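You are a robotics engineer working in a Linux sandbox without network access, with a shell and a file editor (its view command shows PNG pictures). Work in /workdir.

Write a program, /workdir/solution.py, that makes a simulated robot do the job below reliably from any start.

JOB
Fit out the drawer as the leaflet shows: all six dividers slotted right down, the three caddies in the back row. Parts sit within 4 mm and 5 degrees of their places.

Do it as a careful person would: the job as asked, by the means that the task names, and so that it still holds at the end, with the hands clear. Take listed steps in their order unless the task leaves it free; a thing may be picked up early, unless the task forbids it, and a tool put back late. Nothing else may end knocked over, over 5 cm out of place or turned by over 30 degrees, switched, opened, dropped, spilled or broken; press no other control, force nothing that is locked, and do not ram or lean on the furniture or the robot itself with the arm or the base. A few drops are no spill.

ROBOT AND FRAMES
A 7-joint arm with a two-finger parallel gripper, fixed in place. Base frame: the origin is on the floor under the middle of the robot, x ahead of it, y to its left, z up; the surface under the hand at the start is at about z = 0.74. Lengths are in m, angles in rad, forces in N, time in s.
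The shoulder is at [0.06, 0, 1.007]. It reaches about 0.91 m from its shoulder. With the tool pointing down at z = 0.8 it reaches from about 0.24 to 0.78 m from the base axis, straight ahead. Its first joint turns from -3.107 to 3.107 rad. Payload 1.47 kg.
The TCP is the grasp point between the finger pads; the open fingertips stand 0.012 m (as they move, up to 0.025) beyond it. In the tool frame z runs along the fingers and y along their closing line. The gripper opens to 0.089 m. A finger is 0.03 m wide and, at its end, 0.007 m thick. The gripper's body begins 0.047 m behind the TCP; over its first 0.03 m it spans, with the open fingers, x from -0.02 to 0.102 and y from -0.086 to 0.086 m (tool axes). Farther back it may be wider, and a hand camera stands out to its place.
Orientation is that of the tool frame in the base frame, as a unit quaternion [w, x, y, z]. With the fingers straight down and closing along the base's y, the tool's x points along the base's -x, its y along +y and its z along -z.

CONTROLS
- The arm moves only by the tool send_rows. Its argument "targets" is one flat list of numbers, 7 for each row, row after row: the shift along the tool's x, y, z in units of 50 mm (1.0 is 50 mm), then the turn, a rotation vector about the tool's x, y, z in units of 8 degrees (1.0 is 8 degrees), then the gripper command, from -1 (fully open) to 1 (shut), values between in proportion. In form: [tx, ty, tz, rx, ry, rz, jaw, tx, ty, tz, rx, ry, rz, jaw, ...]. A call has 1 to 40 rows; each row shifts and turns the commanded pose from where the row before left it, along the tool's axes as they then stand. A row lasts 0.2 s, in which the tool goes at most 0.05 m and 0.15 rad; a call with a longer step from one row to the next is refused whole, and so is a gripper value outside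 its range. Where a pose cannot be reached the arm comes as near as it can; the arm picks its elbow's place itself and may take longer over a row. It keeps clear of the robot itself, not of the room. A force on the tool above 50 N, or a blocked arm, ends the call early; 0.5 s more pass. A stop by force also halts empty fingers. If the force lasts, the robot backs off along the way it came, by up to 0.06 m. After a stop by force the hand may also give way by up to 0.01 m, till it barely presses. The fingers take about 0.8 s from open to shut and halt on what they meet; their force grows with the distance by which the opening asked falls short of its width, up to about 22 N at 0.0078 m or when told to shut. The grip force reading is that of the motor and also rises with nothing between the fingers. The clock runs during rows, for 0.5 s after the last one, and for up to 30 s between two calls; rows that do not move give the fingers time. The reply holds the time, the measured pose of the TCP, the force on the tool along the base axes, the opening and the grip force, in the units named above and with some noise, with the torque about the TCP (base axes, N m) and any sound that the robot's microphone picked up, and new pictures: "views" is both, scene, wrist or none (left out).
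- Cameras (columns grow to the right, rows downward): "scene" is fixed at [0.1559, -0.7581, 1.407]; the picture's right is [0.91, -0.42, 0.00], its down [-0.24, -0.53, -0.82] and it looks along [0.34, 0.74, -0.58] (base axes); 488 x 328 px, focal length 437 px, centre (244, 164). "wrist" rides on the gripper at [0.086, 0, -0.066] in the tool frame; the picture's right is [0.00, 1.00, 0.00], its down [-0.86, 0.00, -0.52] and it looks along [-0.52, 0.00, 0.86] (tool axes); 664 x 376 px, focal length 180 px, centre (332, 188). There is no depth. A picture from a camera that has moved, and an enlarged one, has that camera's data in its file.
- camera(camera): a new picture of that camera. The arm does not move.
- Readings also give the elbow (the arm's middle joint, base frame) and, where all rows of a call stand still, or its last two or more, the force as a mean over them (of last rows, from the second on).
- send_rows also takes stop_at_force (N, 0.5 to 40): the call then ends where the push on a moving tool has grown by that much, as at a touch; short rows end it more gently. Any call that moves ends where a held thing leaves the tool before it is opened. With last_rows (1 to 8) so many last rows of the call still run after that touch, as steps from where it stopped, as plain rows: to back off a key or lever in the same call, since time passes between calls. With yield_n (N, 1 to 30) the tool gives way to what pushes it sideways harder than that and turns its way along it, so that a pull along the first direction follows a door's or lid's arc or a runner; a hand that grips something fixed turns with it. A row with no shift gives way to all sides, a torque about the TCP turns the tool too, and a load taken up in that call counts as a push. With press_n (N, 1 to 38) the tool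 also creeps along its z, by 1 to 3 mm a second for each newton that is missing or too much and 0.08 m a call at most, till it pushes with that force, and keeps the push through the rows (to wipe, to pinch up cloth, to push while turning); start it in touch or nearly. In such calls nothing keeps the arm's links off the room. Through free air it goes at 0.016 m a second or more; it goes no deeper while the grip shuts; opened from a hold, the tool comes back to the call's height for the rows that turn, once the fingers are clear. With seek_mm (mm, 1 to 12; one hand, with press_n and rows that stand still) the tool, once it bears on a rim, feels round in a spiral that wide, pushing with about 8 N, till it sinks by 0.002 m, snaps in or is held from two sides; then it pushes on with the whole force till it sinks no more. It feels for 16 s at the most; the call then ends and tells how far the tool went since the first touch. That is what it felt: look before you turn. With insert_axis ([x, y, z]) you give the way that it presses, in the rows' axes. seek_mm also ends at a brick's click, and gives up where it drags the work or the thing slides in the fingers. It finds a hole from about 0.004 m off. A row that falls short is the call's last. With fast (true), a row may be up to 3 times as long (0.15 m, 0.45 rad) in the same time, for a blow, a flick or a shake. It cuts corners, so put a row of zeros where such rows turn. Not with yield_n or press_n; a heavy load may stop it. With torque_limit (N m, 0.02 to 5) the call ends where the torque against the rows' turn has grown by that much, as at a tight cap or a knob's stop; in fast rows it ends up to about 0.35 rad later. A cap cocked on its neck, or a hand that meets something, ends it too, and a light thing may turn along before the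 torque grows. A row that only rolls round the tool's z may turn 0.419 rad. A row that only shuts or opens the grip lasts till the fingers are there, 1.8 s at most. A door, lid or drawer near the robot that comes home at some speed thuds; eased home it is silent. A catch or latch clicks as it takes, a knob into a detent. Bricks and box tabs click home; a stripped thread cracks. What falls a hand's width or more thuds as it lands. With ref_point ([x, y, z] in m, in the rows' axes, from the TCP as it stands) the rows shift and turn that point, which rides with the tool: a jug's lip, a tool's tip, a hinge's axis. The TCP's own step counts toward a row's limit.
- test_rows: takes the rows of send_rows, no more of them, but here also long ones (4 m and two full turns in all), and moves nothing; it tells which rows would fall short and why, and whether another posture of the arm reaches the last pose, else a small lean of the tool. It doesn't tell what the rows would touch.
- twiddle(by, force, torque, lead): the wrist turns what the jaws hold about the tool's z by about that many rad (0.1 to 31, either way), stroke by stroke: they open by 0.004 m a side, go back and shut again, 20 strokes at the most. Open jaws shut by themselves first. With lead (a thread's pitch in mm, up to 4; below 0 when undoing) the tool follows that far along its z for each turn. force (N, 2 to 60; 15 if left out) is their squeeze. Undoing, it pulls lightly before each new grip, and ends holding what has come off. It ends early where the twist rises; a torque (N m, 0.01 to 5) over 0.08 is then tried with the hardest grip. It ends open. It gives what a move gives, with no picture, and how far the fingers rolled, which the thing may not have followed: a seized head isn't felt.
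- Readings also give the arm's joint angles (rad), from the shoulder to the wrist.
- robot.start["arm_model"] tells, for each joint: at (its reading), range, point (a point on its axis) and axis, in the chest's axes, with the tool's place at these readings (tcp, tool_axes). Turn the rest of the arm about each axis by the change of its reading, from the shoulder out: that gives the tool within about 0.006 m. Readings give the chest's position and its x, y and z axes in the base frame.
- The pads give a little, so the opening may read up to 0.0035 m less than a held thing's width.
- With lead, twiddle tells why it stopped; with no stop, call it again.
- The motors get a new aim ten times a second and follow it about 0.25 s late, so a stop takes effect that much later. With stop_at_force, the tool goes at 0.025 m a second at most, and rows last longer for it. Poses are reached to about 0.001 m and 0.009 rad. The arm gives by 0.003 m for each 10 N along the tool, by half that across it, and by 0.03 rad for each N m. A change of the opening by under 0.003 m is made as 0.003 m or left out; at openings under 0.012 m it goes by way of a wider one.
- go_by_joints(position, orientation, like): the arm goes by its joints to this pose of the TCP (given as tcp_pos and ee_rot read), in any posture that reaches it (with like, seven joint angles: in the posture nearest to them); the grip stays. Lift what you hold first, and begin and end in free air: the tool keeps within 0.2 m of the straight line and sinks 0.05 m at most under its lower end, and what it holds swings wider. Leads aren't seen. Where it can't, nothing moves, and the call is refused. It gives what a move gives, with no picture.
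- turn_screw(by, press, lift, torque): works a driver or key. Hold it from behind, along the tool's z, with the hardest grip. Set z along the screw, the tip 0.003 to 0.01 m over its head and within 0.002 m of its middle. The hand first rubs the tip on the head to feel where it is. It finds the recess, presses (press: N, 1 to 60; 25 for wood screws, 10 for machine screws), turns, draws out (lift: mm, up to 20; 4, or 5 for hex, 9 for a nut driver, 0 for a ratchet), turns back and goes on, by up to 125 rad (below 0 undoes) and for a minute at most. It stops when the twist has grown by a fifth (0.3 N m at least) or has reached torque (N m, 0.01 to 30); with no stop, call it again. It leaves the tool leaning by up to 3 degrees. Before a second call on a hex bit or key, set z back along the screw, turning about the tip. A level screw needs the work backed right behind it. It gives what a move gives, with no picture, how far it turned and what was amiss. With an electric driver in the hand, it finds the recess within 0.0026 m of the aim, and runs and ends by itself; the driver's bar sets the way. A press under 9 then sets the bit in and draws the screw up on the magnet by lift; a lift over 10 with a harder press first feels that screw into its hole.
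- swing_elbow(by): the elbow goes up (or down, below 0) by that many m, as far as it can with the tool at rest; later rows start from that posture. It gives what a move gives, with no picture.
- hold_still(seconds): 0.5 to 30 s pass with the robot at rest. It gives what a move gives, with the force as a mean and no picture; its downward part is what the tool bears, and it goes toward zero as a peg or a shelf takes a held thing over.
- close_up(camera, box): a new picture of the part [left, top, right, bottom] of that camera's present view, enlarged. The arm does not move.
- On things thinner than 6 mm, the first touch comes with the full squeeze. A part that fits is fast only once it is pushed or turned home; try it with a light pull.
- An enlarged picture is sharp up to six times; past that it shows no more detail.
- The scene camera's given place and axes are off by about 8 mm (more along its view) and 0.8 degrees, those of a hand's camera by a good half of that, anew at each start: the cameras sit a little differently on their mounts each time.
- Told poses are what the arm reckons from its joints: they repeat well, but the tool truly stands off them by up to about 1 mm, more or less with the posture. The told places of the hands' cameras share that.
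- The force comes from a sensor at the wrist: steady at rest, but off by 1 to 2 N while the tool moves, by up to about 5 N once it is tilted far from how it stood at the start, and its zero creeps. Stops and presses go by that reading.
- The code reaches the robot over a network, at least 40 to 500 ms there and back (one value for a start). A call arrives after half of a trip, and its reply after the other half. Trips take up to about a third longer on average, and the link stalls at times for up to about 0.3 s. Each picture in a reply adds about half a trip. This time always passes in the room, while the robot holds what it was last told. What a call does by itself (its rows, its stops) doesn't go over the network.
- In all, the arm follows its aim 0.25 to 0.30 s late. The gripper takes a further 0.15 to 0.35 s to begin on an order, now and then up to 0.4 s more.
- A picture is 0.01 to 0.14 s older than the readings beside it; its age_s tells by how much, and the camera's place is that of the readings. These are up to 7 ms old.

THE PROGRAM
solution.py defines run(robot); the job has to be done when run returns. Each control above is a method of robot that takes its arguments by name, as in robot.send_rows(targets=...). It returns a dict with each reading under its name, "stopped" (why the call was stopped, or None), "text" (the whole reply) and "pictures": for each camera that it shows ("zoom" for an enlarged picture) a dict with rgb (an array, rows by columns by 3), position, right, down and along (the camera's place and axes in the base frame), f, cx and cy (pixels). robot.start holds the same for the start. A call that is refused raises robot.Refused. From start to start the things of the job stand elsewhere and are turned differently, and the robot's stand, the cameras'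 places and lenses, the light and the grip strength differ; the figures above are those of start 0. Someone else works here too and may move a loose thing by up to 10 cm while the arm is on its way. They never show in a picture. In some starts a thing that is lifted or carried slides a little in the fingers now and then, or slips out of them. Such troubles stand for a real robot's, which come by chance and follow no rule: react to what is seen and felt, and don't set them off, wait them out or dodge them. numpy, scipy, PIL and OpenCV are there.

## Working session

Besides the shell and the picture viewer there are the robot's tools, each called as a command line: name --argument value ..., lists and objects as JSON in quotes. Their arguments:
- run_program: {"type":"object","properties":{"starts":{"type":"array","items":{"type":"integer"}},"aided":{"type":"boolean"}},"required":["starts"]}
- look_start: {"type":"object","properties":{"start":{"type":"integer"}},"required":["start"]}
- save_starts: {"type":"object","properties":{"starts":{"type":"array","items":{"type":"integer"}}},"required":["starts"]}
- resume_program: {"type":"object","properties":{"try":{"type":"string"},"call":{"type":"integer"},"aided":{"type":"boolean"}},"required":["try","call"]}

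Start 0 reads:
time: 0.0
tcp_pos: [0.399, -0.1835, 1.0456]
ee_rot: [-0.001, 0.0, 1.0, 0.001]
force: [0.0, 0.0, 0.0]
wrist_torque: [0.0, 0.0, 0.0]
opening: 0.0889
grasp_force: 0.0
joint angles: [-0.679, -0.319, 0.155, 2.135, 0.051, 1.325, 2.599]
elbow: [0.0322, 0.0331, 1.301]
chest position: [0.0, -0.0002, 1.0071]
chest axes: [[1.0, 0.0, 0.0], [0.0, 1.0, 0.0], [0.0, 0.0, 1.0]]
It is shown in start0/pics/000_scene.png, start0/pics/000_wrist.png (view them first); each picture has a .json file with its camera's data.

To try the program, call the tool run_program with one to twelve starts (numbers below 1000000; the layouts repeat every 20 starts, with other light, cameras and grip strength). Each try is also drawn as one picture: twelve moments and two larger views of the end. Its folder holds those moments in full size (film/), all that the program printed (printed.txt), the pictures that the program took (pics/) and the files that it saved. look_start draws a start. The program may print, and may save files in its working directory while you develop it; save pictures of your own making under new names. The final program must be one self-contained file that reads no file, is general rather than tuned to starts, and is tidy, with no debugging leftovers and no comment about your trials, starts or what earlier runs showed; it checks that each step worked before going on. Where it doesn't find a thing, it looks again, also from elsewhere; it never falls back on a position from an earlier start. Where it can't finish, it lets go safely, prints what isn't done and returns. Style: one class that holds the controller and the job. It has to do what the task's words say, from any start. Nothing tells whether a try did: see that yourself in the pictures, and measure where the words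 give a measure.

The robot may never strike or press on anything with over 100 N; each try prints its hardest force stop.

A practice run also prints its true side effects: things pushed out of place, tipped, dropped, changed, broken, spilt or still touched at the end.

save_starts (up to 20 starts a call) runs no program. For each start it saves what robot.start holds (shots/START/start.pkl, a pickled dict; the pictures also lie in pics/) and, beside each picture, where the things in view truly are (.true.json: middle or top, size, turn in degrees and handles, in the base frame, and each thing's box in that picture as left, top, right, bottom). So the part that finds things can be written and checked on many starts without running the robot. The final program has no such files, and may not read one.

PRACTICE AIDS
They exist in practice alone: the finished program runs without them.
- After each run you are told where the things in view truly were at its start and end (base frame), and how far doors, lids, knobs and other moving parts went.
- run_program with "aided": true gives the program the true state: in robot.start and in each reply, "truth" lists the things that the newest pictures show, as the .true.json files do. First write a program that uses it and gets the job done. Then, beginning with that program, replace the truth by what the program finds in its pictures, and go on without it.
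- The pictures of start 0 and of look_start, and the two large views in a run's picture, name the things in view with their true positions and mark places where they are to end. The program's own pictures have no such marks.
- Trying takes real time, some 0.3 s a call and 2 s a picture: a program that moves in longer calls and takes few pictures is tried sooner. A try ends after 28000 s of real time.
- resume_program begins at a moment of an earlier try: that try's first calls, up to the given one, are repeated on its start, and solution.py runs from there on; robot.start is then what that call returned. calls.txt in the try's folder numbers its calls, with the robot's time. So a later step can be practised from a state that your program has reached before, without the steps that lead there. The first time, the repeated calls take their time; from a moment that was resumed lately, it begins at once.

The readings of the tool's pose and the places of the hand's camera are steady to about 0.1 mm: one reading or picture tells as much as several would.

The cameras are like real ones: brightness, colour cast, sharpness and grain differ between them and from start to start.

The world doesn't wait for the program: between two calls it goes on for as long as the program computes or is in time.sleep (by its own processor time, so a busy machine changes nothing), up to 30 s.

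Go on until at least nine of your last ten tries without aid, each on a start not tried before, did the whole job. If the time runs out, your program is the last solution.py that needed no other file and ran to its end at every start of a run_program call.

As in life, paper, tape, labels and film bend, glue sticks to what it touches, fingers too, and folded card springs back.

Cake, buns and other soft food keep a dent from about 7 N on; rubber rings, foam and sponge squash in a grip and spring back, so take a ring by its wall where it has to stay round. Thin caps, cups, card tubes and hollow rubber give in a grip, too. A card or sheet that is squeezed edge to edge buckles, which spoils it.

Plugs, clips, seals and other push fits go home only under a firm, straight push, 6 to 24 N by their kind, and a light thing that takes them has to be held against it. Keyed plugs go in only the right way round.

```bash
cd /workdir && ls -laR . | head -50 && cat start0/pics/*.json; nproc; free -g; python3 -c "import cv2, scipy, numpy; print(cv2.__version__, scipy.__version__, numpy.__version__)"; python3 --version
```

```text
.:
total 16
drwxr-xr-x  4 agent agent 4096 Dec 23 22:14 .
drwxr-xr-x 22 root  root  4096 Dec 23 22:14 ..
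drwxr-xr-x  2 agent agent 4096 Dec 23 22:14 pics
drwxr-xr-x  3 agent agent 4096 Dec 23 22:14 start0

./pics:
total 8
drwxr-xr-x 2 agent agent 4096 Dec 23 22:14 .
drwxr-xr-x 4 agent agent 4096 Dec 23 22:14 ..

./start0:
total 12
drwxr-xr-x 3 agent agent 4096 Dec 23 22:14 .
drwxr-xr-x 4 agent agent 4096 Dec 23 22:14 ..
drwxr-xr-x 2 agent agent 4096 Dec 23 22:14 pics

./start0/pics:
total 704
drwxr-xr-x 2 agent agent   4096 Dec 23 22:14 .
drwxr-xr-x 3 agent agent   4096 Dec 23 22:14 ..
-rw-r--r-- 1 agent agent    197 Jan  1  1970 000_scene.json
-rw-r--r-- 1 agent agent 267526 Jan  1  1970 000_scene.png
-rw-r--r-- 1 agent agent    195 Jan  1  1970 000_wrist.json
-rw-r--r-- 1 agent agent 431595 Jan  1  1970 000_wrist.png
{"position": [0.1559, -0.7581, 1.407], "right": [0.9079, -0.4191, 0.0], "down": [-0.2423, -0.525, -0.8159], "along": [0.3419, 0.7408, -0.5782], "f": 436.6, "cx": 244.0, "cy": 164.0, "age_s": 0.097}{"position": [0.3126, -0.1842, 1.1116], "right": [0.0001, 1.0, 0.0017], "down": [0.8564, -0.001, 0.5164], "along": [0.5164, 0.0014, -0.8564], "f": 180.4, "cx": 332.0, "cy": 188.0, "age_s": 0.095}2
               total        used        free      shared  buff/cache   available
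Mem:               3           0           3           0           0           3
Swap:              0           0           0
4.12.0 1.16.1 2.3.5
Python 3.13.15
```

View /workdir/start0/pics/000_scene.png

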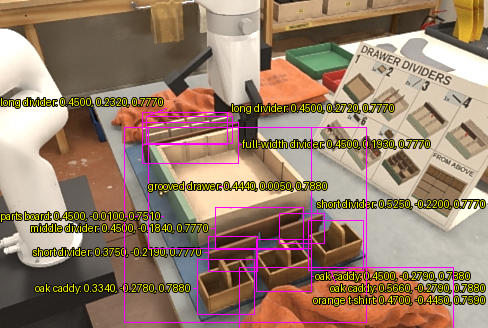

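View /workdir/start0/pics/000_wrist.png

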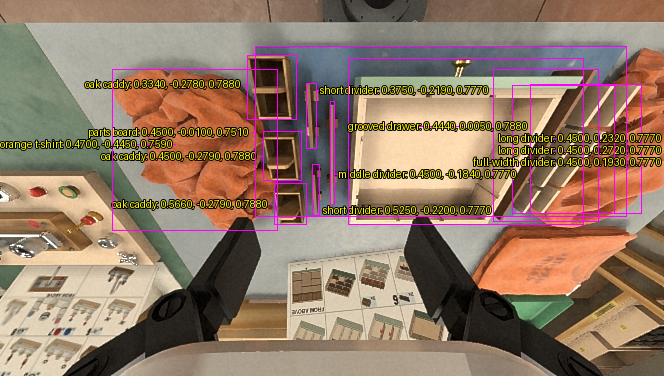

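save_starts --starts '[0,1,2,3,4,5,6,7,8,9,10,11,12,13,14,15,16,17,18,19]'

```text
shots/0: start.pkl, pics/000_scene.true.json, pics/000_wrist.true.json
shots/1: start.pkl, pics/000_scene.true.json, pics/000_wrist.true.json
shots/2: start.pkl, pics/000_scene.true.json, pics/000_wrist.true.json
shots/3: start.pkl, pics/000_scene.true.json, pics/000_wrist.true.json
shots/4: start.pkl, pics/000_scene.true.json, pics/000_wrist.true.json
shots/5: start.pkl, pics/000_scene.true.json, pics/000_wrist.true.json
shots/6: start.pkl, pics/000_scene.true.json, pics/000_wrist.true.json
shots/7: start.pkl, pics/000_scene.true.json, pics/000_wrist.true.json
shots/8: start.pkl, pics/000_scene.true.json, pics/000_wrist.true.json
shots/9: start.pkl, pics/000_scene.true.json, pics/000_wrist.true.json
shots/10: start.pkl, pics/000_scene.true.json, pics/000_wrist.true.json
shots/11: start.pkl, pics/000_scene.true.json, pics/000_wrist.true.json
shots/12: start.pkl, pics/000_scene.true.json, pics/000_wrist.true.json
shots/13: start.pkl, pics/000_scene.true.json, pics/000_wrist.true.json
shots/14: start.pkl, pics/000_scene.true.json, pics/000_wrist.true.json
shots/15: start.pkl, pics/000_scene.true.json, pics/000_wrist.true.json
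shots/16: start.pkl, pics/000_scene.true.json, pics/000_wrist.true.json
shots/17: start.pkl, pics/000_scene.true.json, pics/000_wrist.true.json
shots/18: start.pkl, pics/000_scene.true.json, pics/000_wrist.true.json
shots/19: start.pkl, pics/000_scene.true.json, pics/000_wrist.true.json
```

```bash
cd /workdir && ls -R shots/0 && cat shots/0/pics/000_wrist.true.json; echo; cat shots/0/pics/000_scene.true.json; python3 -c "
import pickle
d=pickle.load(open('shots/0/start.pkl','rb'))
for k,v in d.items():
    if k=='pictures':
        for c,p in v.items(): print(c,{a:(b if a!='rgb' else b.shape) for a,b in p.items()})
    else: print(k,v)
"
```

```text
shots/0:
pics
start.pkl

shots/0/pics:
000_scene.json
000_scene.png
000_scene.true.json
000_wrist.json
000_wrist.png
000_wrist.true.json
{"time_s": 0.0, "things": [{"name": "long divider", "centre": [0.45, 0.272, 0.777], "size": [0.243, 0.006, 0.056], "yaw": 0.0, "tilt": 0, "foot_top_z": [0.749, 0.805], "box": [530, 84, 641, 213]}, {"name": "long divider", "centre": [0.45, 0.232, 0.777], "size": [0.243, 0.006, 0.056], "yaw": 0.0, "tilt": 0, "foot_top_z": [0.749, 0.805], "box": [512, 85, 614, 213]}, {"name": "full-width divider", "centre": [0.45, 0.193, 0.777], "size": [0.283, 0.006, 0.056], "yaw": 0.0, "tilt": 0, "foot_top_z": [0.749, 0.805], "box": [493, 69, 598, 221]}, {"name": "middle divider", "centre": [0.45, -0.184, 0.777], "size": [0.191, 0.006, 0.056], "yaw": 0.0, "tilt": 0, "foot_top_z": [0.749, 0.805], "box": [330, 101, 334, 204]}, {"name": "short divider", "centre": [0.375, -0.219, 0.777], "size": [0.097, 0.006, 0.056], "yaw": 0.0, "tilt": 0, "foot_top_z": [0.749, 0.805], "box": [306, 83, 316, 148]}, {"name": "short divider", "centre": [0.525, -0.22, 0.777], "size": [0.097, 0.006, 0.056], "yaw": 0.0, "tilt": 0,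 "foot_top_z": [0.749, 0.805], "box": [312, 164, 319, 215]}, {"name": "oak caddy", "centre": [0.334, -0.278, 0.788], "size": [0.086, 0.055, 0.078], "yaw": 0.0, "tilt": 0, "foot_top_z": [0.749, 0.827], "box": [247, 55, 296, 119]}, {"name": "oak caddy", "centre": [0.45, -0.279, 0.788], "size": [0.086, 0.055, 0.078], "yaw": 0.0, "tilt": 0, "foot_top_z": [0.749, 0.827], "box": [263, 131, 301, 180]}, {"name": "oak caddy", "centre": [0.566, -0.279, 0.788], "size": [0.086, 0.055, 0.078], "yaw": 0.0, "tilt": 0, "foot_top_z": [0.749, 0.827], "box": [274, 183, 306, 224]}, {"name": "grooved drawer", "centre": [0.444, 0.005, 0.788], "size": [0.3, 0.297, 0.078], "yaw": -90.0, "tilt": 0, "foot_top_z": [0.749, 0.827], "box": [348, 58, 583, 224]}, {"name": "parts board", "centre": [0.45, -0.01, 0.751], "size": [0.595, 0.35, 0.023], "yaw": -90.0, "tilt": 0, "foot_top_z": [0.74, 0.763], "box": [255, 46, 626, 216]}, {"name": "orange t-shirt", "centre": [0.47, -0.445, 0.759], "corners": [[0.655, -0.499, 0.744], [0.613, -0.341, 0.747], [0.327, -0.351, 0.742], [0.329, -0.571, 0.741]], "top_z": 0.809, "own_corners": [[0.542, -0.399, 0.742], [0.561, -0.41, 0.742], [0.508, -0.495, 0.741], [0.534, -0.493, 0.742]], "lies_open": 0.23, "neck": [0.375, -0.456, 0.761], "box": [112, 69, 277, 230]}]}
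{"time_s": 0.0, "things": [{"name": "long divider", "centre": [0.45, 0.272, 0.777], "size": [0.243, 0.006, 0.056], "yaw": 0.0, "tilt": 0, "foot_top_z": [0.749, 0.805], "box": [142, 112, 227, 144]}, {"name": "long divider", "centre": [0.45, 0.232, 0.777], "size": [0.243, 0.006, 0.056], "yaw": 0.0, "tilt": 0, "foot_top_z": [0.749, 0.805], "box": [146, 116, 232, 143]}, {"name": "full-width divider", "centre": [0.45, 0.193, 0.777], "size": [0.283, 0.006, 0.056], "yaw": 0.0, "tilt": 0, "foot_top_z": [0.749, 0.805], "box": [142, 122, 238, 163]}, {"name": "middle divider", "centre": [0.45, -0.184, 0.777], "size": [0.191, 0.006, 0.056], "yaw": 0.0, "tilt": 0, "foot_top_z": [0.749, 0.805], "box": [215, 207, 303, 249]}, {"name": "short divider", "centre": [0.375, -0.219, 0.777], "size": [0.097, 0.006, 0.056], "yaw": 0.0, "tilt": 0, "foot_top_z": [0.749, 0.805], "box": [208, 236, 257, 271]}, {"name": "short divider", "centre": [0.525, -0.22, 0.777], "size": [0.097, 0.006, 0.056], "yaw": 0.0, "tilt": 0, "foot_top_z": [0.749, 0.805], "box": [279, 213, 324, 243]}, {"name": "oak caddy", "centre": [0.334, -0.278, 0.788], "size": [0.086, 0.055, 0.078], "yaw": 0.0, "tilt": 0, "foot_top_z": [0.749, 0.827], "box": [197, 259, 254, 314]}, {"name": "oak caddy", "centre": [0.45, -0.279, 0.788], "size": [0.086, 0.055, 0.078], "yaw": 0.0, "tilt": 0, "foot_top_z": [0.749, 0.827], "box": [256, 239, 311, 291]}, {"name": "oak caddy", "centre": [0.566, -0.279, 0.788], "size": [0.086, 0.055, 0.078], "yaw": 0.0, "tilt": 0, "foot_top_z": [0.749, 0.827], "box": [308, 220, 363, 270]}, {"name": "grooved drawer", "centre": [0.444, 0.005, 0.788], "size": [0.3, 0.297, 0.078], "yaw": -90.0, "tilt": 0, "foot_top_z": [0.749, 0.827], "box": [148, 127, 311, 248]}, {"name": "parts board", "centre": [0.45, -0.01, 0.751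], "size": [0.595, 0.35, 0.023], "yaw": -90.0, "tilt": 0, "foot_top_z": [0.74, 0.763], "box": [124, 127, 366, 322]}, {"name": "orange t-shirt", "centre": [0.47, -0.445, 0.759], "corners": [[0.655, -0.499, 0.744], [0.613, -0.341, 0.747], [0.327, -0.351, 0.742], [0.329, -0.571, 0.741]], "top_z": 0.809, "own_corners": [[0.542, -0.399, 0.742], [0.561, -0.41, 0.742], [0.508, -0.495, 0.741], [0.534, -0.493, 0.742]], "lies_open": 0.23, "neck": [0.375, -0.456, 0.761], "box": [239, 267, 453, 328]}]}stopped None
text time: 0.0
tcp_pos: [0.399, -0.1835, 1.0456]
ee_rot: [-0.001, 0.0, 1.0, 0.001]
force: [0.0, 0.0, 0.0]
wrist_torque: [0.0, 0.0, 0.0]
opening: 0.0889
grasp_force: 0.0
joint angles: [-0.679, -0.319, 0.155, 2.135, 0.051, 1.325, 2.599]
elbow: [0.0322, 0.0331, 1.301]
chest position: [0.0, -0.0002, 1.0071]
chest axes: [[1.0, 0.0, 0.0], [0.0, 1.0, 0.0], [0.0, 0.0, 1.0]]
time 0.0
tcp_pos [0.399, -0.1835, 1.0456]
ee_rot [-0.001, 0.0, 1.0, 0.001]
force [0.0, 0.0, 0.0]
wrist_torque [0.0, 0.0, 0.0]
opening 0.0889
grasp_force 0.0
joint angles [-0.679, -0.319, 0.155, 2.135, 0.051, 1.325, 2.599]
elbow [0.0322, 0.0331, 1.301]
chest position [0.0, -0.0002, 1.0071]
chest axes [[1.0, 0.0, 0.0], [0.0, 1.0, 0.0], [0.0, 0.0, 1.0]]
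scene {'position': array([ 0.1559, -0.7581,  1.407 ]), 'right': array([ 0.9079, -0.4191,  0.    ]), 'down': array([-0.2423, -0.525 , -0.8159]), 'along': array([ 0.3419,  0.7408, -0.5782]), 'f': 436.6, 'cx': 244.0, 'cy': 164.0, 'age_s': 0.097, 'rgb': (328, 488, 3)}
wrist {'position': array([ 0.3126, -0.1842,  1.1116]), 'right': array([1.0e-04, 1.0e+00, 1.7e-03]), 'down': array([ 0.8564, -0.001 ,  0.5164]), 'along': array([ 0.5164,  0.0014, -0.8564]), 'f': 180.4, 'cx': 332.0, 'cy': 188.0, 'age_s': 0.095, 'rgb': (376, 664, 3)}
arm_model {'at': [-0.67858, -0.3194, 0.15603, 2.13471, 0.05061, 1.3254, 2.59914], 'range': [[-3.05433, 3.05433], [-2.02458, 2.05949], [-3.05433, 3.05433], [-0.05236, 3.15905], [-3.05433, 3.05433], [-1.65806, 3.10669], [-3.05433, 3.05433]], 'point': [[0.06, 0.0, 0.0], [0.06, 0.0, 0.0], [-0.0116, 0.0577, 0.2782], [0.0318, 0.0332, 0.2945], [0.3345, -0.1447, 0.2855], [0.3345, -0.1447, 0.2855], [0.3993, -0.1838, 0.1883]], 'axis': [[0.0, 0.0, 1.0], [0.6277, 0.7784, 0.0], [-0.2444, 0.1971, 0.9494], [0.5052, 0.8616, -0.0488], [0.8302, -0.5006, -0.2454], [0.5165, 0.8563, 0.0003], [-0.002, 0.0016, -1.0]], 'slides': [False, False, False, False, False, False, False], 'tcp': [0.399, -0.1836, 0.0385], 'tool_axes': [[-1.0, 0.0003, 0.002], [0.0003, 1.0, 0.0016], [-0.002, 0.0016, -1.0]]}
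```

```bash
cd /workdir && mkdir -p v && python3 -c "
import pickle,cv2,numpy as np,json
ims=[];ws=[]
for s in range(20):
    d=pickle.load(open(f'shots/{s}/start.pkl','rb'))
    ims.append(d['pictures']['scene']['rgb'][:,:,::-1].copy()); ws.append(d['pictures']['wrist']['rgb'][:,:,::-1].copy())
    print(s,d['tcp_pos'],d['ee_rot'],d['chest position'],d['pictures']['scene']['position'],d['pictures']['scene']['f'],d['pictures']['wrist']['f'],ims[-1].shape,ws[-1].shape)
    T={}
    for c in ['scene','wrist']:
        for t in json.load(open(f'shots/{s}/pics/000_{c}.true.json'))['things']:
            T[(t['name'],tuple(t.get('centre',[0])))]=t
    for k,t in T.items(): print('    ',t['name'],t.get('centre'),t.get('size'),t.get('yaw'))
" | head -150
```

```text
0 [0.399, -0.1835, 1.0456] [-0.001, 0.0, 1.0, 0.001] [0.0, -0.0002, 1.0071] [ 0.1559 -0.7581  1.407 ] 436.6 180.4 (328, 488, 3) (376, 664, 3)
     long divider [0.45, 0.272, 0.777] [0.243, 0.006, 0.056] 0.0
     long divider [0.45, 0.232, 0.777] [0.243, 0.006, 0.056] 0.0
     full-width divider [0.45, 0.193, 0.777] [0.283, 0.006, 0.056] 0.0
     middle divider [0.45, -0.184, 0.777] [0.191, 0.006, 0.056] 0.0
     short divider [0.375, -0.219, 0.777] [0.097, 0.006, 0.056] 0.0
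     short divider [0.525, -0.22, 0.777] [0.097, 0.006, 0.056] 0.0
     oak caddy [0.334, -0.278, 0.788] [0.086, 0.055, 0.078] 0.0
     oak caddy [0.45, -0.279, 0.788] [0.086, 0.055, 0.078] 0.0
     oak caddy [0.566, -0.279, 0.788] [0.086, 0.055, 0.078] 0.0
     grooved drawer [0.444, 0.005, 0.788] [0.3, 0.297, 0.078] -90.0
     parts board [0.45, -0.01, 0.751] [0.595, 0.35, 0.023] -90.0
     orange t-shirt [0.47, -0.445, 0.759] None None
1 [0.4415, 0.0448, 1.0864] [0.0, 0.0, 1.0, 0.0] [0.0001, 0.0001, 1.007] [-0.2441  0.4914  1.4764] 424.0 180.4 (328, 488, 3) (376, 664, 3)
     long divider [0.267, 0.511, 0.777] [0.243, 0.006, 0.056] 45.0
     long divider [0.295, 0.483, 0.777] [0.243, 0.006, 0.056] 45.0
     full-width divider [0.323, 0.454, 0.777] [0.283, 0.006, 0.056] 45.0
     middle divider [0.59, 0.188, 0.777] [0.191, 0.006, 0.056] 45.0
     short divider [0.562, 0.11, 0.777] [0.097, 0.006, 0.056] 45.0
     short divider [0.668, 0.216, 0.777] [0.097, 0.006, 0.056] 45.0
     oak caddy [0.575, 0.039, 0.788] [0.086, 0.055, 0.078] 45.0
     oak caddy [0.657, 0.122, 0.788] [0.086, 0.055, 0.078] 45.0
     oak caddy [0.738, 0.204, 0.788] [0.086, 0.055, 0.078] 45.0
     grooved drawer [0.451, 0.318, 0.788] [0.3, 0.297, 0.078] -45.0
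     parts board [0.467, 0.311, 0.751] [0.595, 0.35, 0.023] -45.0
2 [0.4484, -0.0014, 1.0576] [0.0, 0.0, 1.0, 0.0] [-0.0, 0.0001, 1.0069] [-0.2509  0.3727  1.5665] 446.3 180.4 (328, 488, 3) (376, 664, 3)
     long divider [0.196, 0.582, 0.777] [0.243, 0.006, 0.056] 45.0
     long divider [0.224, 0.553, 0.777] [0.243, 0.006, 0.056] 45.0
     full-width divider [0.253, 0.525, 0.777] [0.283, 0.006, 0.056] 45.0
     middle divider [0.519, 0.259, 0.777] [0.191, 0.006, 0.056] 45.0
     short divider [0.491, 0.181, 0.777] [0.097, 0.006, 0.056] 45.0
     short divider [0.597, 0.287, 0.777] [0.097, 0.006, 0.056] 45.0
     oak caddy [0.504, 0.11, 0.788] [0.086, 0.055, 0.078] 45.0
     oak caddy [0.586, 0.192, 0.788] [0.086, 0.055, 0.078] 45.0
     oak caddy [0.668, 0.274, 0.788] [0.086, 0.055, 0.078] 45.0
     orange t-shirt [0.718, 0.089, 0.759] None None
3 [0.3764, 0.106, 1.0831] [0.0, -0.001, 1.0, -0.002] [-0.0, 0.0, 1.0071] [-0.2809  0.5008  1.5597] 425.7 180.4 (328, 488, 3) (376, 664, 3)
     long divider [0.161, 0.617, 0.777] [0.243, 0.006, 0.056] 45.0
     long divider [0.189, 0.589, 0.777] [0.243, 0.006, 0.056] 45.0
     full-width divider [0.217, 0.56, 0.777] [0.283, 0.006, 0.056] 45.0
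     middle divider [0.484, 0.294, 0.777] [0.191, 0.006, 0.056] 45.0
     short divider [0.456, 0.216, 0.777] [0.097, 0.006, 0.056] 45.0
     short divider [0.562, 0.322, 0.777] [0.097, 0.006, 0.056] 45.0
     oak caddy [0.468, 0.145, 0.788] [0.086, 0.055, 0.078] 45.0
     oak caddy [0.55, 0.228, 0.788] [0.086, 0.055, 0.078] 45.0
     oak caddy [0.632, 0.31, 0.788] [0.086, 0.055, 0.078] 45.0
     grooved drawer [0.345, 0.424, 0.788] [0.3, 0.297, 0.078] -45.0
     orange t-shirt [0.683, 0.124, 0.759] None None
4 [0.3912, -0.0269, 1.1048] [0.0, 0.0, 1.0, 0.0] [0.0, 0.0, 1.0071] [-0.2297  0.3709  1.5925] 408.8 180.4 (328, 488, 3) (376, 664, 3)
     long divider [0.196, 0.582, 0.777] [0.243, 0.006, 0.056] 45.0
     long divider [0.224, 0.553, 0.777] [0.243, 0.006, 0.056] 45.0
     full-width divider [0.253, 0.525, 0.777] [0.283, 0.006, 0.056] 45.0
     middle divider [0.519, 0.259, 0.777] [0.191, 0.006, 0.056] 45.0
     short divider [0.491, 0.181, 0.777] [0.097, 0.006, 0.056] 45.0
     short divider [0.597, 0.287, 0.777] [0.097, 0.006, 0.056] 45.0
     oak caddy [0.504, 0.11, 0.788] [0.086, 0.055, 0.078] 45.0
     oak caddy [0.586, 0.192, 0.788] [0.086, 0.055, 0.078] 45.0
     oak caddy [0.668, 0.274, 0.788] [0.086, 0.055, 0.078] 45.0
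5 [0.4555, 0.0809, 1.0509] [0.0, 0.0, 1.0, 0.0] [-0.0, -0.0002, 1.0071] [0.15   0.7014 1.3805] 428.0 180.4 (328, 488, 3) (376, 664, 3)
     long divider [0.4, 0.272, 0.777] [0.243, 0.006, 0.056] 0.0
     long divider [0.4, 0.232, 0.777] [0.243, 0.006, 0.056] 0.0
     full-width divider [0.4, 0.192, 0.777] [0.283, 0.006, 0.056] 0.0
     middle divider [0.4, -0.185, 0.777] [0.191, 0.006, 0.056] 0.0
     short divider [0.325, -0.22, 0.777] [0.097, 0.006, 0.056] 0.0
     short divider [0.475, -0.22, 0.777] [0.097, 0.006, 0.056] 0.0
     oak caddy [0.284, -0.279, 0.788] [0.086, 0.055, 0.078] 0.0
     oak caddy [0.4, -0.279, 0.788] [0.086, 0.055, 0.078] 0.0
     oak caddy [0.516, -0.279, 0.788] [0.086, 0.055, 0.078] 0.0
     grooved drawer [0.394, 0.005, 0.788] [0.3, 0.297, 0.078] -90.0
     parts board [0.4, -0.01, 0.751] [0.595, 0.35, 0.023] -90.0
     drawer leaflet [0.735, -0.089, 0.873] [0.42, 0.193, 0.265] -87.0
6 [0.4453, -0.1593, 1.0847] [-0.001, 0.0, 1.0, 0.001] [-0.0001, -0.0001, 1.007] [0.0899 0.6792 1.9188] 450.6 180.4 (328, 488, 3) (376, 664, 3)
     long divider [0.4, 0.272, 0.777] [0.243, 0.006, 0.056] 0.0
     long divider [0.4, 0.232, 0.777] [0.243, 0.006, 0.056] 0.0
     full-width divider [0.4, 0.192, 0.777] [0.283, 0.006, 0.056] 0.0
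     middle divider [0.4, -0.185, 0.777] [0.191, 0.006, 0.056] 0.0
     short divider [0.325, -0.22, 0.777] [0.097, 0.006, 0.056] 0.0
     short divider [0.475, -0.22, 0.777] [0.097, 0.006, 0.056] 0.0
     oak caddy [0.284, -0.279, 0.788] [0.086, 0.055, 0.078] 0.0
     oak caddy [0.4, -0.279, 0.788] [0.086, 0.055, 0.078] 0.0
     oak caddy [0.516, -0.279, 0.788] [0.086, 0.055, 0.078] 0.0
     grooved drawer [0.394, 0.005, 0.788] [0.3, 0.297, 0.078] -90.0
     parts board [0.4, -0.01, 0.751] [0.595, 0.35, 0.023] -90.0
     orange t-shirt [0.42, -0.445, 0.759] None None
7 [0.3839, 0.2589, 1.0722] [0.0, 0.001, 1.0, 0.0] [0.0001, 0.0, 1.007] [ 0.7331 -0.3517  1.5207] 402.7 180.4 (328, 488, 3) (376, 664, 3)
     long divider [0.337, 0.511, 0.777] [0.243, 0.006, 0.056] 45.0
     long divider [0.366, 0.483, 0.777] [0.243, 0.006, 0.056] 45.0
     full-width divider [0.394, 0.454, 0.777] [0.283, 0.006, 0.056] 45.0
     middle divider [0.661, 0.188, 0.777] [0.191, 0.006, 0.056] 45.0
     short divider [0.632, 0.11, 0.777] [0.097, 0.006, 0.056] 45.0
     short divider [0.738, 0.216, 0.777] [0.097, 0.006, 0.056] 45.0
     oak caddy [0.645, 0.04, 0.788] [0.086, 0.055, 0.078] 45.0
     oak caddy [0.727, 0.122, 0.788] [0.086, 0.055, 0.078] 45.0
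     oak caddy [0.809, 0.204, 0.788] [0.086, 0.055, 0.078] 45.0
     grooved drawer [0.522, 0.318, 0.788] [0.3, 0.297, 0.078] -45.0
     parts board [0.537, 0.311, 0.751] [0.595, 0.35, 0.023] -45.0
8 [0.2672, 0.3669, 1.0279] [0.0, -0.001, 1.0, 0.0] [-0.0001, -0.0001, 1.0072] [ 0.3937 -0.2811  1.5879] 414.7 180.4 (328, 488, 3) (376, 664, 3)
     long divider [0.161, 0.546, 0.777] [0.243, 0.006, 0.056] 45.0
     long divider [0.189, 0.518, 0.777] [0.243, 0.006, 0.056] 45.0
     full-width divider [0.217, 0.49, 0.777] [0.283, 0.006, 0.056] 45.0
     middle divider [0.484, 0.223, 0.777] [0.191, 0.006, 0.056] 45.0
     short divider [0.456, 0.145, 0.777] [0.097, 0.006, 0.056] 45.0
     short divider [0.562, 0.252, 0.777] [0.097, 0.006, 0.056] 45.0
     oak caddy [0.468, 0.075, 0.788] [0.086, 0.055, 0.078] 45.0
     oak caddy [0.55, 0.157, 0.788] [0.086, 0.055, 0.078] 45.0
     oak caddy [0.632, 0.239, 0.788] [0.086, 0.055, 0.078] 45.0
     grooved drawer [0.345, 0.353, 0.788] [0.3, 0.297, 0.078] -45.0
     parts board [0.36, 0.347, 0.751] [0.595, 0.35, 0.023] -45.0
     orange t-shirt [0.065, 0.671, 0.757] None None
9 [0.3414, -0.3271, 1.0551] [0.0, 0.0, 1.0, 0.0] [-0.0, -0.0001, 1.0072] [-0.0099  0.3786  1.5776] 432.8 180.4 (328, 488, 3) (376, 664, 3)
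     long divider [0.45, 0.222, 0.777] [0.243, 0.006, 0.056] 0.0
     long divider [0.45, 0.182, 0.777] [0.243, 0.006, 0.056] 0.0
     full-width divider [0.45, 0.142, 0.777] [0.283, 0.006, 0.056] 0.0
     middle divider [0.45, -0.235, 0.777] [0.191, 0.006, 0.056] 0.0
     short divider [0.375, -0.27, 0.777] [0.097, 0.006, 0.056] 0.0
     short divider [0.525, -0.27, 0.777] [0.097, 0.006, 0.056] 0.0
     oak caddy [0.334, -0.329, 0.788] [0.086, 0.055, 0.078] 0.0
     oak caddy [0.45, -0.329, 0.788] [0.086, 0.055, 0.078] 0.0
     oak caddy [0.566, -0.329, 0.788] [0.086, 0.055, 0.078] 0.0
     orange t-shirt [0.47, -0.495, 0.759] None None
     grooved drawer [0.443, -0.045, 0.788] [0.3, 0.297, 0.078] -90.0
     parts board [0.45, -0.06, 0.751] [0.595, 0.35, 0.023] -90.0
10 [0.4066, 0.0825, 1.0527] [0.001, -0.001, 1.0, -0.001] [0.0, 0.0001, 1.0068] [-0.183   0.5243  1.5491] 402.2 180.4 (328, 488, 3) (376, 664, 3)
     long divider [0.231, 0.617, 0.777] [0.243, 0.006, 0.056] 45.0
     long divider [0.26, 0.589, 0.777] [0.243, 0.006, 0.056] 45.0
     full-width divider [0.288, 0.56, 0.777] [0.283, 0.006, 0.056] 45.0
     middle divider [0.555, 0.294, 0.777] [0.191, 0.006, 0.056] 45.0
     short divider [0.526, 0.216, 0.777] [0.097, 0.006, 0.056] 45.0
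     short divider [0.632, 0.322, 0.777] [0.097, 0.006, 0.056] 45.0
     oak caddy [0.539, 0.146, 0.788] [0.086, 0.055, 0.078] 45.0
     oak caddy [0.621, 0.228, 0.788] [0.086, 0.055, 0.078] 45.0
     oak caddy [0.703, 0.31, 0.788] [0.086, 0.055, 0.078] 45.0
     grooved drawer [0.416, 0.424, 0.788] [0.3, 0.297, 0.078] -45.0
11 [0.2134, 0.2904, 1.0734] [0.0, -0.001, 1.0, 0.001] [0.0001, -0.0001, 1.0072] [ 0.6043 -0.2701  1.5291] 393.0 180.4 (328, 488, 3) (376, 664, 3)
     long divider [0.196, 0.582, 0.777] [0.243, 0.006, 0.056] 45.0
     long divider [0.224, 0.553, 0.777] [0.243, 0.006, 0.056] 45.0
     full-width divider [0.253, 0.525, 0.777] [0.283, 0.006, 0.056] 45.0
     middle divider [0.519, 0.259, 0.777] [0.191, 0.006, 0.056] 45.0
     short divider [0.491, 0.181, 0.777] [0.097, 0.006, 0.056] 45.0
     short divider [0.597, 0.287, 0.777] [0.097, 0.006, 0.056] 45.0
     oak caddy [0.504, 0.11, 0.788] [0.086, 0.055, 0.078] 45.0
     oak caddy [0.586, 0.192, 0.788] [0.086, 0.055, 0.078] 45.0
     oak caddy [0.668, 0.274, 0.788] [0.086, 0.055, 0.078] 45.0
     grooved drawer [0.38, 0.388, 0.788] [0.3, 0.297, 0.078] -45.0
     parts board [0.396, 0.382, 0.751] [0.595, 0.35, 0.023] -45.0
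12 [0.4542, 0.0894, 1.0084] [0.001, -0.001, 1.0, 0.0] [0.0002, -0.0001, 1.0069] [-0.6228  0.4842  1.5841] 450.6 180.4 (328, 488, 3) (376, 664, 3)
     long divider [0.231, 0.476, 0.777] [0.243, 0.006, 0.056] 45.0
     long divider [0.26, 0.447, 0.777] [0.243, 0.006, 0.056] 45.0
     full-width divider [0.288, 0.419, 0.777] [0.283, 0.006, 0.056] 45.0
     middle divider [0.555, 0.153, 0.777] [0.191, 0.006, 0.056] 45.0Exception ignored on flushing sys.stdout:
BrokenPipeError: [Errno 32] Broken pipe
```

```bash
cd /workdir && cat > v/lay.py <<'E'
import pickle,cv2,numpy as np,json
ims=[];ws=[]
for s in range(20):
    d=pickle.load(open(f'shots/{s}/start.pkl','rb'))
    ims.append(d['pictures']['scene']['rgb'][:,:,::-1].copy()); ws.append(d['pictures']['wrist']['rgb'][:,:,::-1].copy())
    T={}
    for c in ['scene','wrist']:
        for t in json.load(open(f'shots/{s}/pics/000_{c}.true.json'))['things']:
            T[(t['name'],tuple(t.get('centre',[0])))]=t
    f=[t for t in T.values() if t['name']=='full-width divider']
    m=[t for t in T.values() if t['name']=='middle divider']
    print(s,d['tcp_pos'],[(t['centre'],t['yaw']) for t in f+m], len(T), sorted(set(t['name'] for t in T.values())-{'long divider','full-width divider','middle divider','short divider','oak caddy','grooved drawer','parts board'}))
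for k in range(2):
    cv2.imwrite(f'v/scenes{k}.png',np.vstack([np.hstack(ims[k*10+r*3:k*10+r*3+3]) for r in range(3)]))
    cv2.imwrite(f'v/wrists{k}.png',np.vstack([np.hstack(ws[k*10+r*3:k*10+r*3+3]) for r in range(3)]))
E
python3 v/lay.py
```

```text
0 [0.399, -0.1835, 1.0456] [([0.45, 0.193, 0.777], 0.0), ([0.45, -0.184, 0.777], 0.0)] 12 ['orange t-shirt']
1 [0.4415, 0.0448, 1.0864] [([0.323, 0.454, 0.777], 45.0), ([0.59, 0.188, 0.777], 45.0)] 11 []
2 [0.4484, -0.0014, 1.0576] [([0.253, 0.525, 0.777], 45.0), ([0.519, 0.259, 0.777], 45.0)] 10 ['orange t-shirt']
3 [0.3764, 0.106, 1.0831] [([0.217, 0.56, 0.777], 45.0), ([0.484, 0.294, 0.777], 45.0)] 11 ['orange t-shirt']
4 [0.3912, -0.0269, 1.1048] [([0.253, 0.525, 0.777], 45.0), ([0.519, 0.259, 0.777], 45.0)] 9 []
5 [0.4555, 0.0809, 1.0509] [([0.4, 0.192, 0.777], 0.0), ([0.4, -0.185, 0.777], 0.0)] 12 ['drawer leaflet']
6 [0.4453, -0.1593, 1.0847] [([0.4, 0.192, 0.777], 0.0), ([0.4, -0.185, 0.777], 0.0)] 12 ['orange t-shirt']
7 [0.3839, 0.2589, 1.0722] [([0.394, 0.454, 0.777], 45.0), ([0.661, 0.188, 0.777], 45.0)] 11 []
8 [0.2672, 0.3669, 1.0279] [([0.217, 0.49, 0.777], 45.0), ([0.484, 0.223, 0.777], 45.0)] 12 ['orange t-shirt']
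9 [0.3414, -0.3271, 1.0551] [([0.45, 0.142, 0.777], 0.0), ([0.45, -0.235, 0.777], 0.0)] 12 ['orange t-shirt']
10 [0.4066, 0.0825, 1.0527] [([0.288, 0.56, 0.777], 45.0), ([0.555, 0.294, 0.777], 45.0)] 10 []
11 [0.2134, 0.2904, 1.0734] [([0.253, 0.525, 0.777], 45.0), ([0.519, 0.259, 0.777], 45.0)] 11 []
12 [0.4542, 0.0894, 1.0084] [([0.288, 0.419, 0.777], 45.0), ([0.555, 0.153, 0.777], 45.0)] 12 ['orange t-shirt']
13 [0.3637, -0.3148, 1.0669] [([0.45, 0.143, 0.777], 0.0), ([0.45, -0.234, 0.777], 0.0)] 12 ['orange t-shirt']
14 [0.4093, 0.2989, 1.1073] [([0.323, 0.384, 0.777], 45.0), ([0.59, 0.117, 0.777], 45.0)] 11 []
15 [0.2014, 0.4005, 1.0955] [([0.359, 0.419, 0.777], 45.0), ([0.625, 0.153, 0.777], 45.0)] 11 ['orange t-shirt']
16 [0.4379, 0.2655, 1.1053] [([0.323, 0.525, 0.777], 45.0), ([0.59, 0.259, 0.777], 45.0)] 11 []
17 [0.3737, 0.2012, 1.1162] [([0.217, 0.49, 0.777], 45.0), ([0.484, 0.223, 0.777], 45.0)] 11 []
18 [0.2232, -0.3726, 1.1011] [([0.4, 0.092, 0.777], 0.0), ([0.4, -0.285, 0.777], 0.0)] 10 ['orange t-shirt']
19 [0.4561, 0.0663, 1.0305] [([0.323, 0.454, 0.777], 45.0), ([0.59, 0.188, 0.777], 45.0)] 12 ['orange t-shirt']
```

View /workdir/v/scenes0.png

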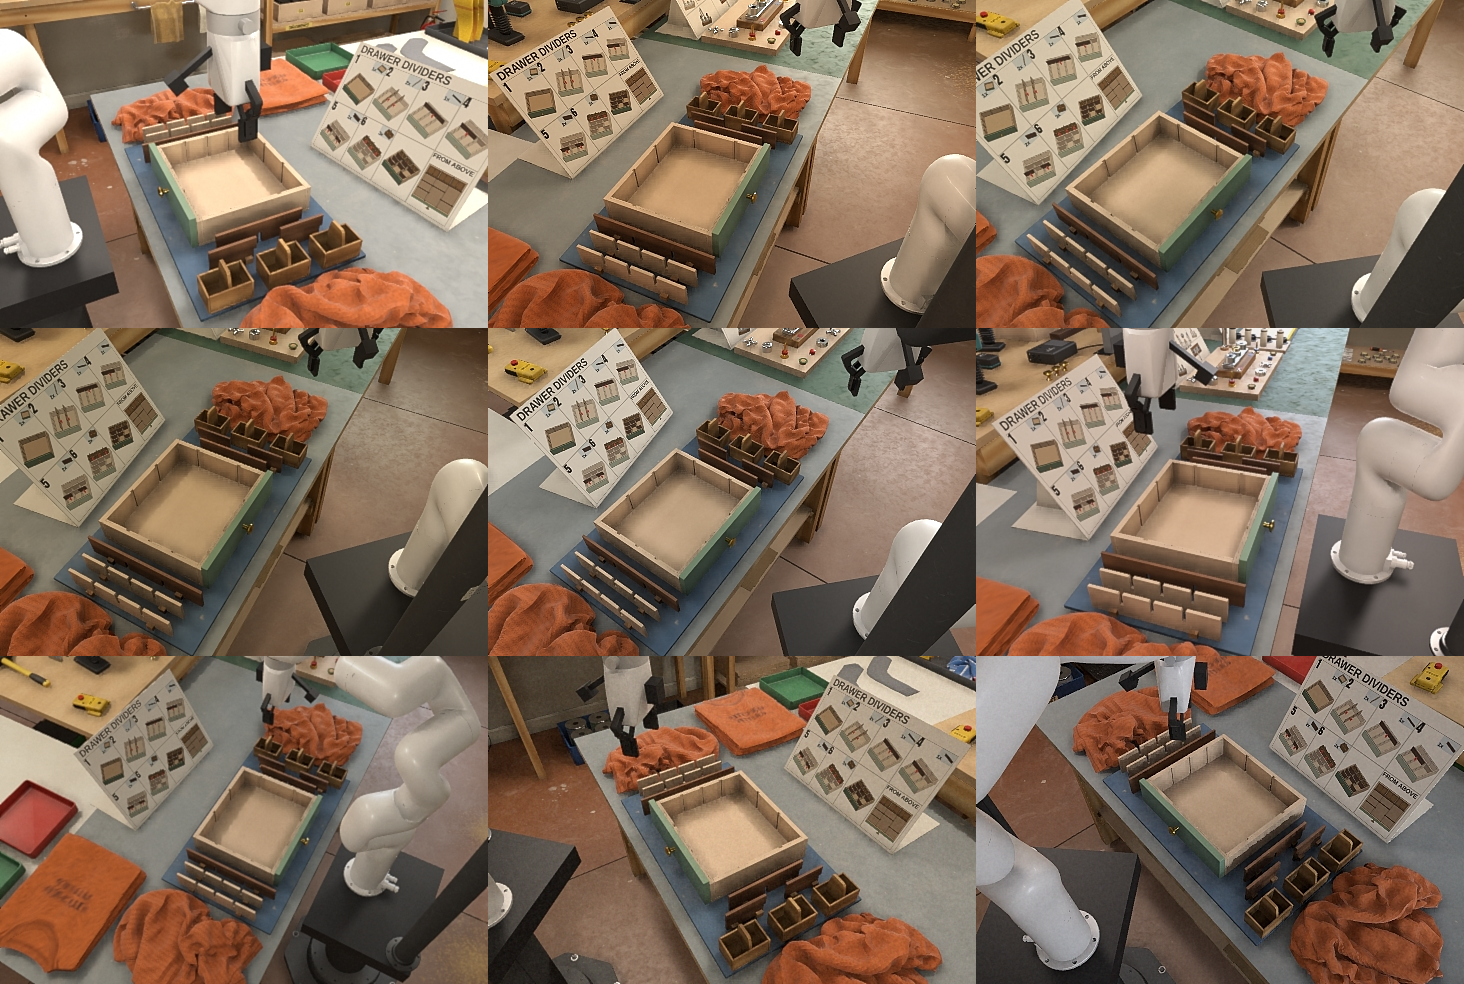

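View /workdir/v/wrists0.png

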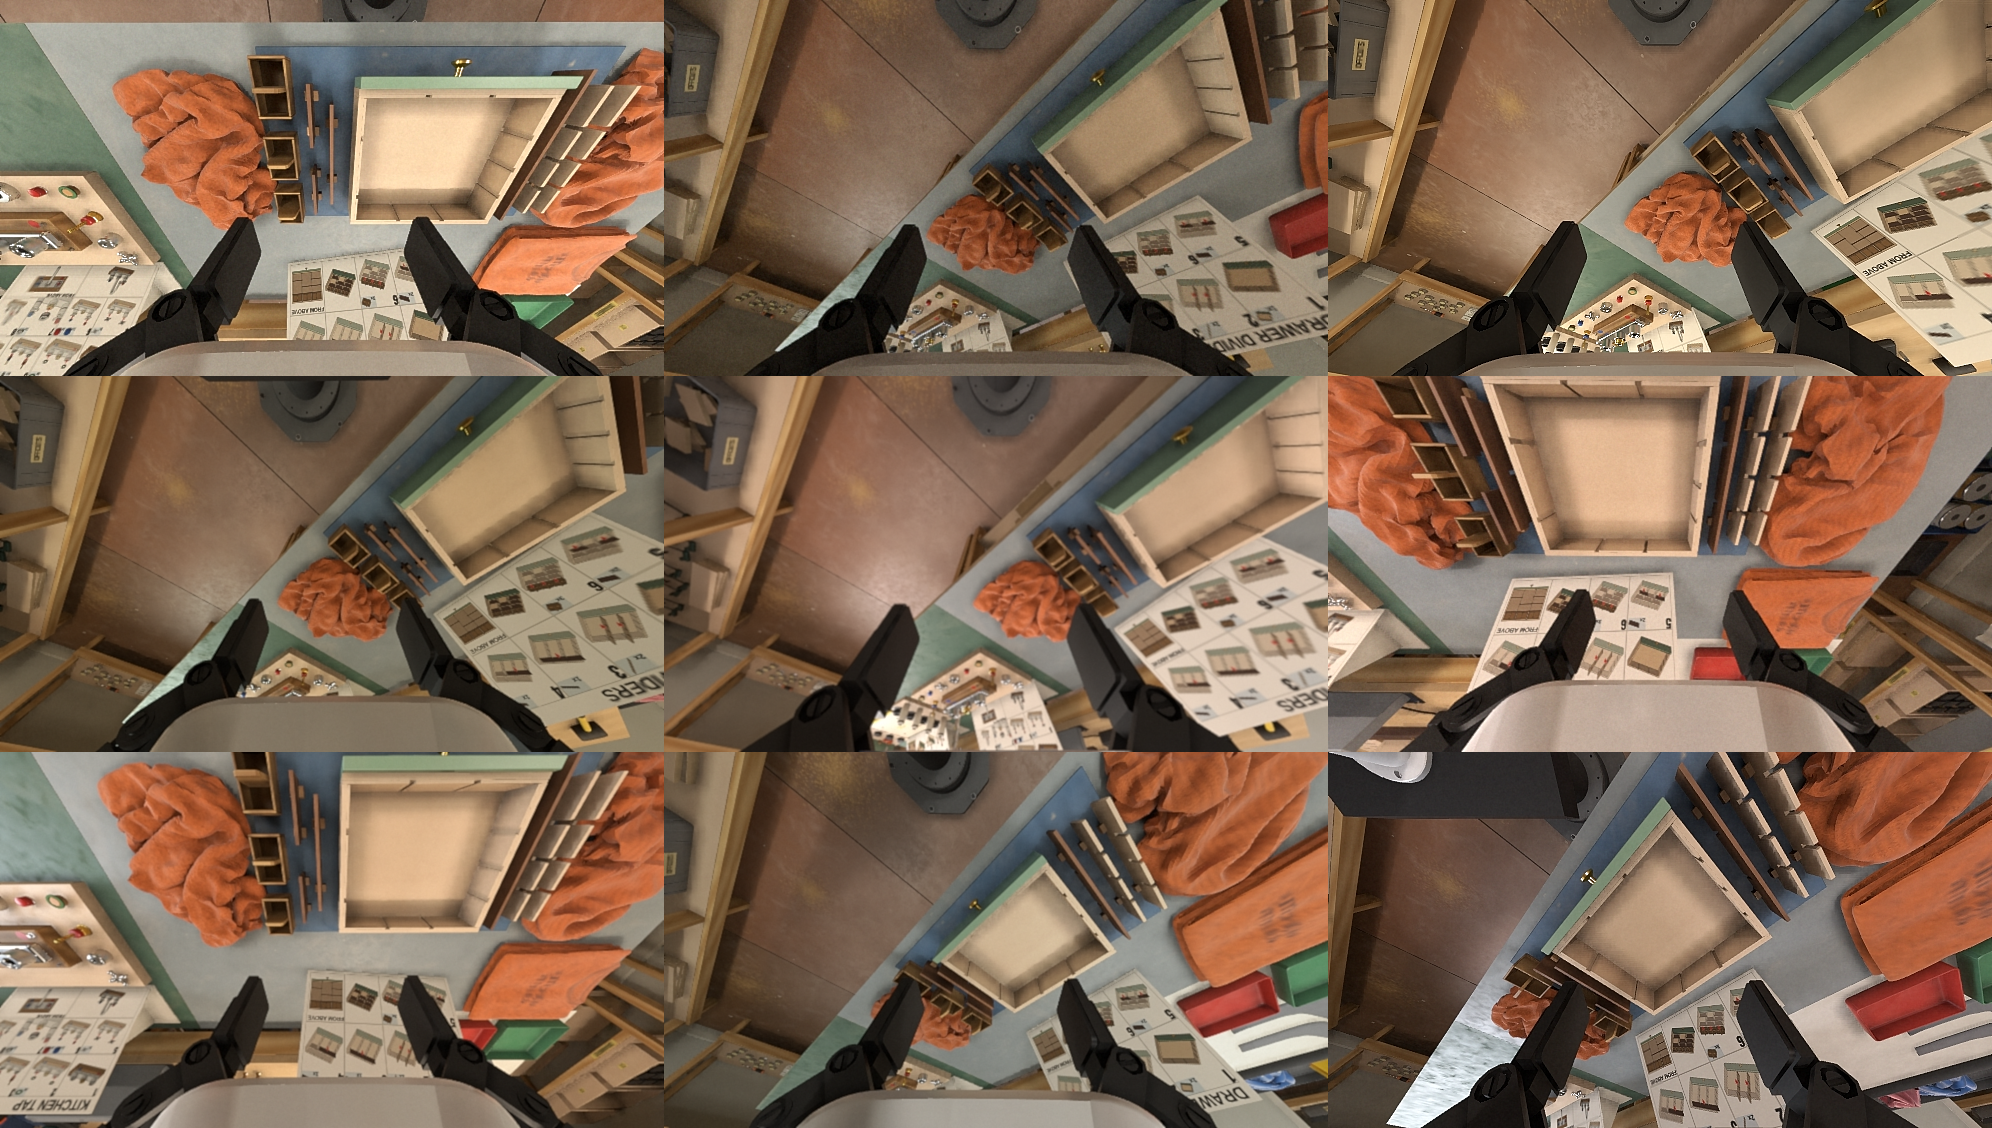

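```bash
cd /workdir && cat > solution.py <<'E'
import numpy as np, pickle
from scipy.spatial.transform import Rotation as Rot
def q2R(q): return Rot.from_quat([q[1],q[2],q[3],q[0]]).as_matrix()
def down(yaw, pitch=0):
    R=np.array([[-1,0,0],[0,1,0],[0,0,-1.]])
    return Rot.from_euler('z',yaw,degrees=True).as_matrix()@R@Rot.from_euler('y',pitch,degrees=True).as_matrix()
class J:
    def __init__(s,robot):
        s.r=robot; s.last=robot.start; s.p=np.array(s.last['tcp_pos']); s.R=q2R(s.last['ee_rot']); s.jaw=-1
    def move(s,p,R,views='wrist',**kw):
        p=np.array(p,float)
        rv=Rot.from_matrix(s.R.T@R).as_rotvec()
        n=int(max(1,np.ceil(np.linalg.norm(p-s.p)/0.04),np.ceil(np.linalg.norm(rv)/0.13)))
        rows=[];Rc=s.R
        for i in range(n):
            rows+=list(Rc.T@(p-s.p)/n/0.05)+list(rv/n/np.radians(8))+[s.jaw]
            Rc=Rc@Rot.from_rotvec(rv/n).as_matrix()
        rows+=[0]*6+[s.jaw]
        s.last=s.r.send_rows(targets=[float(x) for x in rows],views=views,**kw)
        print(s.last['text']); print('want',p)
        s.p=p;s.R=R
        return s.last
def run(robot):
    j=J(robot)
    print(robot.start.get('truth'))
    r=robot.close_up(camera='scene',box=[0,20,190,200]); print(r['text'], {k:(v if k!='rgb' else v.shape) for k,v in r['pictures']['zoom'].items()})
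    j.move([0.40,0,1.05],down(0,-35))
    r=robot.close_up(camera='wrist',box=[200,60,460,240]); print(r['text'], {k:(v if k!='rgb' else v.shape) for k,v in r['pictures']['zoom'].items()})
    j.move([0.50,-0.09,1.0],down(0,-25))
    r=robot.close_up(camera='wrist',box=[180,40,480,280])
    j.move([0.40,0,1.0],down(0,0))
    r=robot.close_up(camera='wrist',box=[180,0,480,240])
    j.move([0.40,0.23,0.92],down(0,0))
    r=robot.close_up(camera='wrist',box=[180,0,480,240])
    j.move([0.40,-0.23,0.92],down(0,0))
    r=robot.close_up(camera='wrist',box=[180,0,480,240])
    print(r.keys(), r.get('truth'))
E
```

```text
(no output)
```

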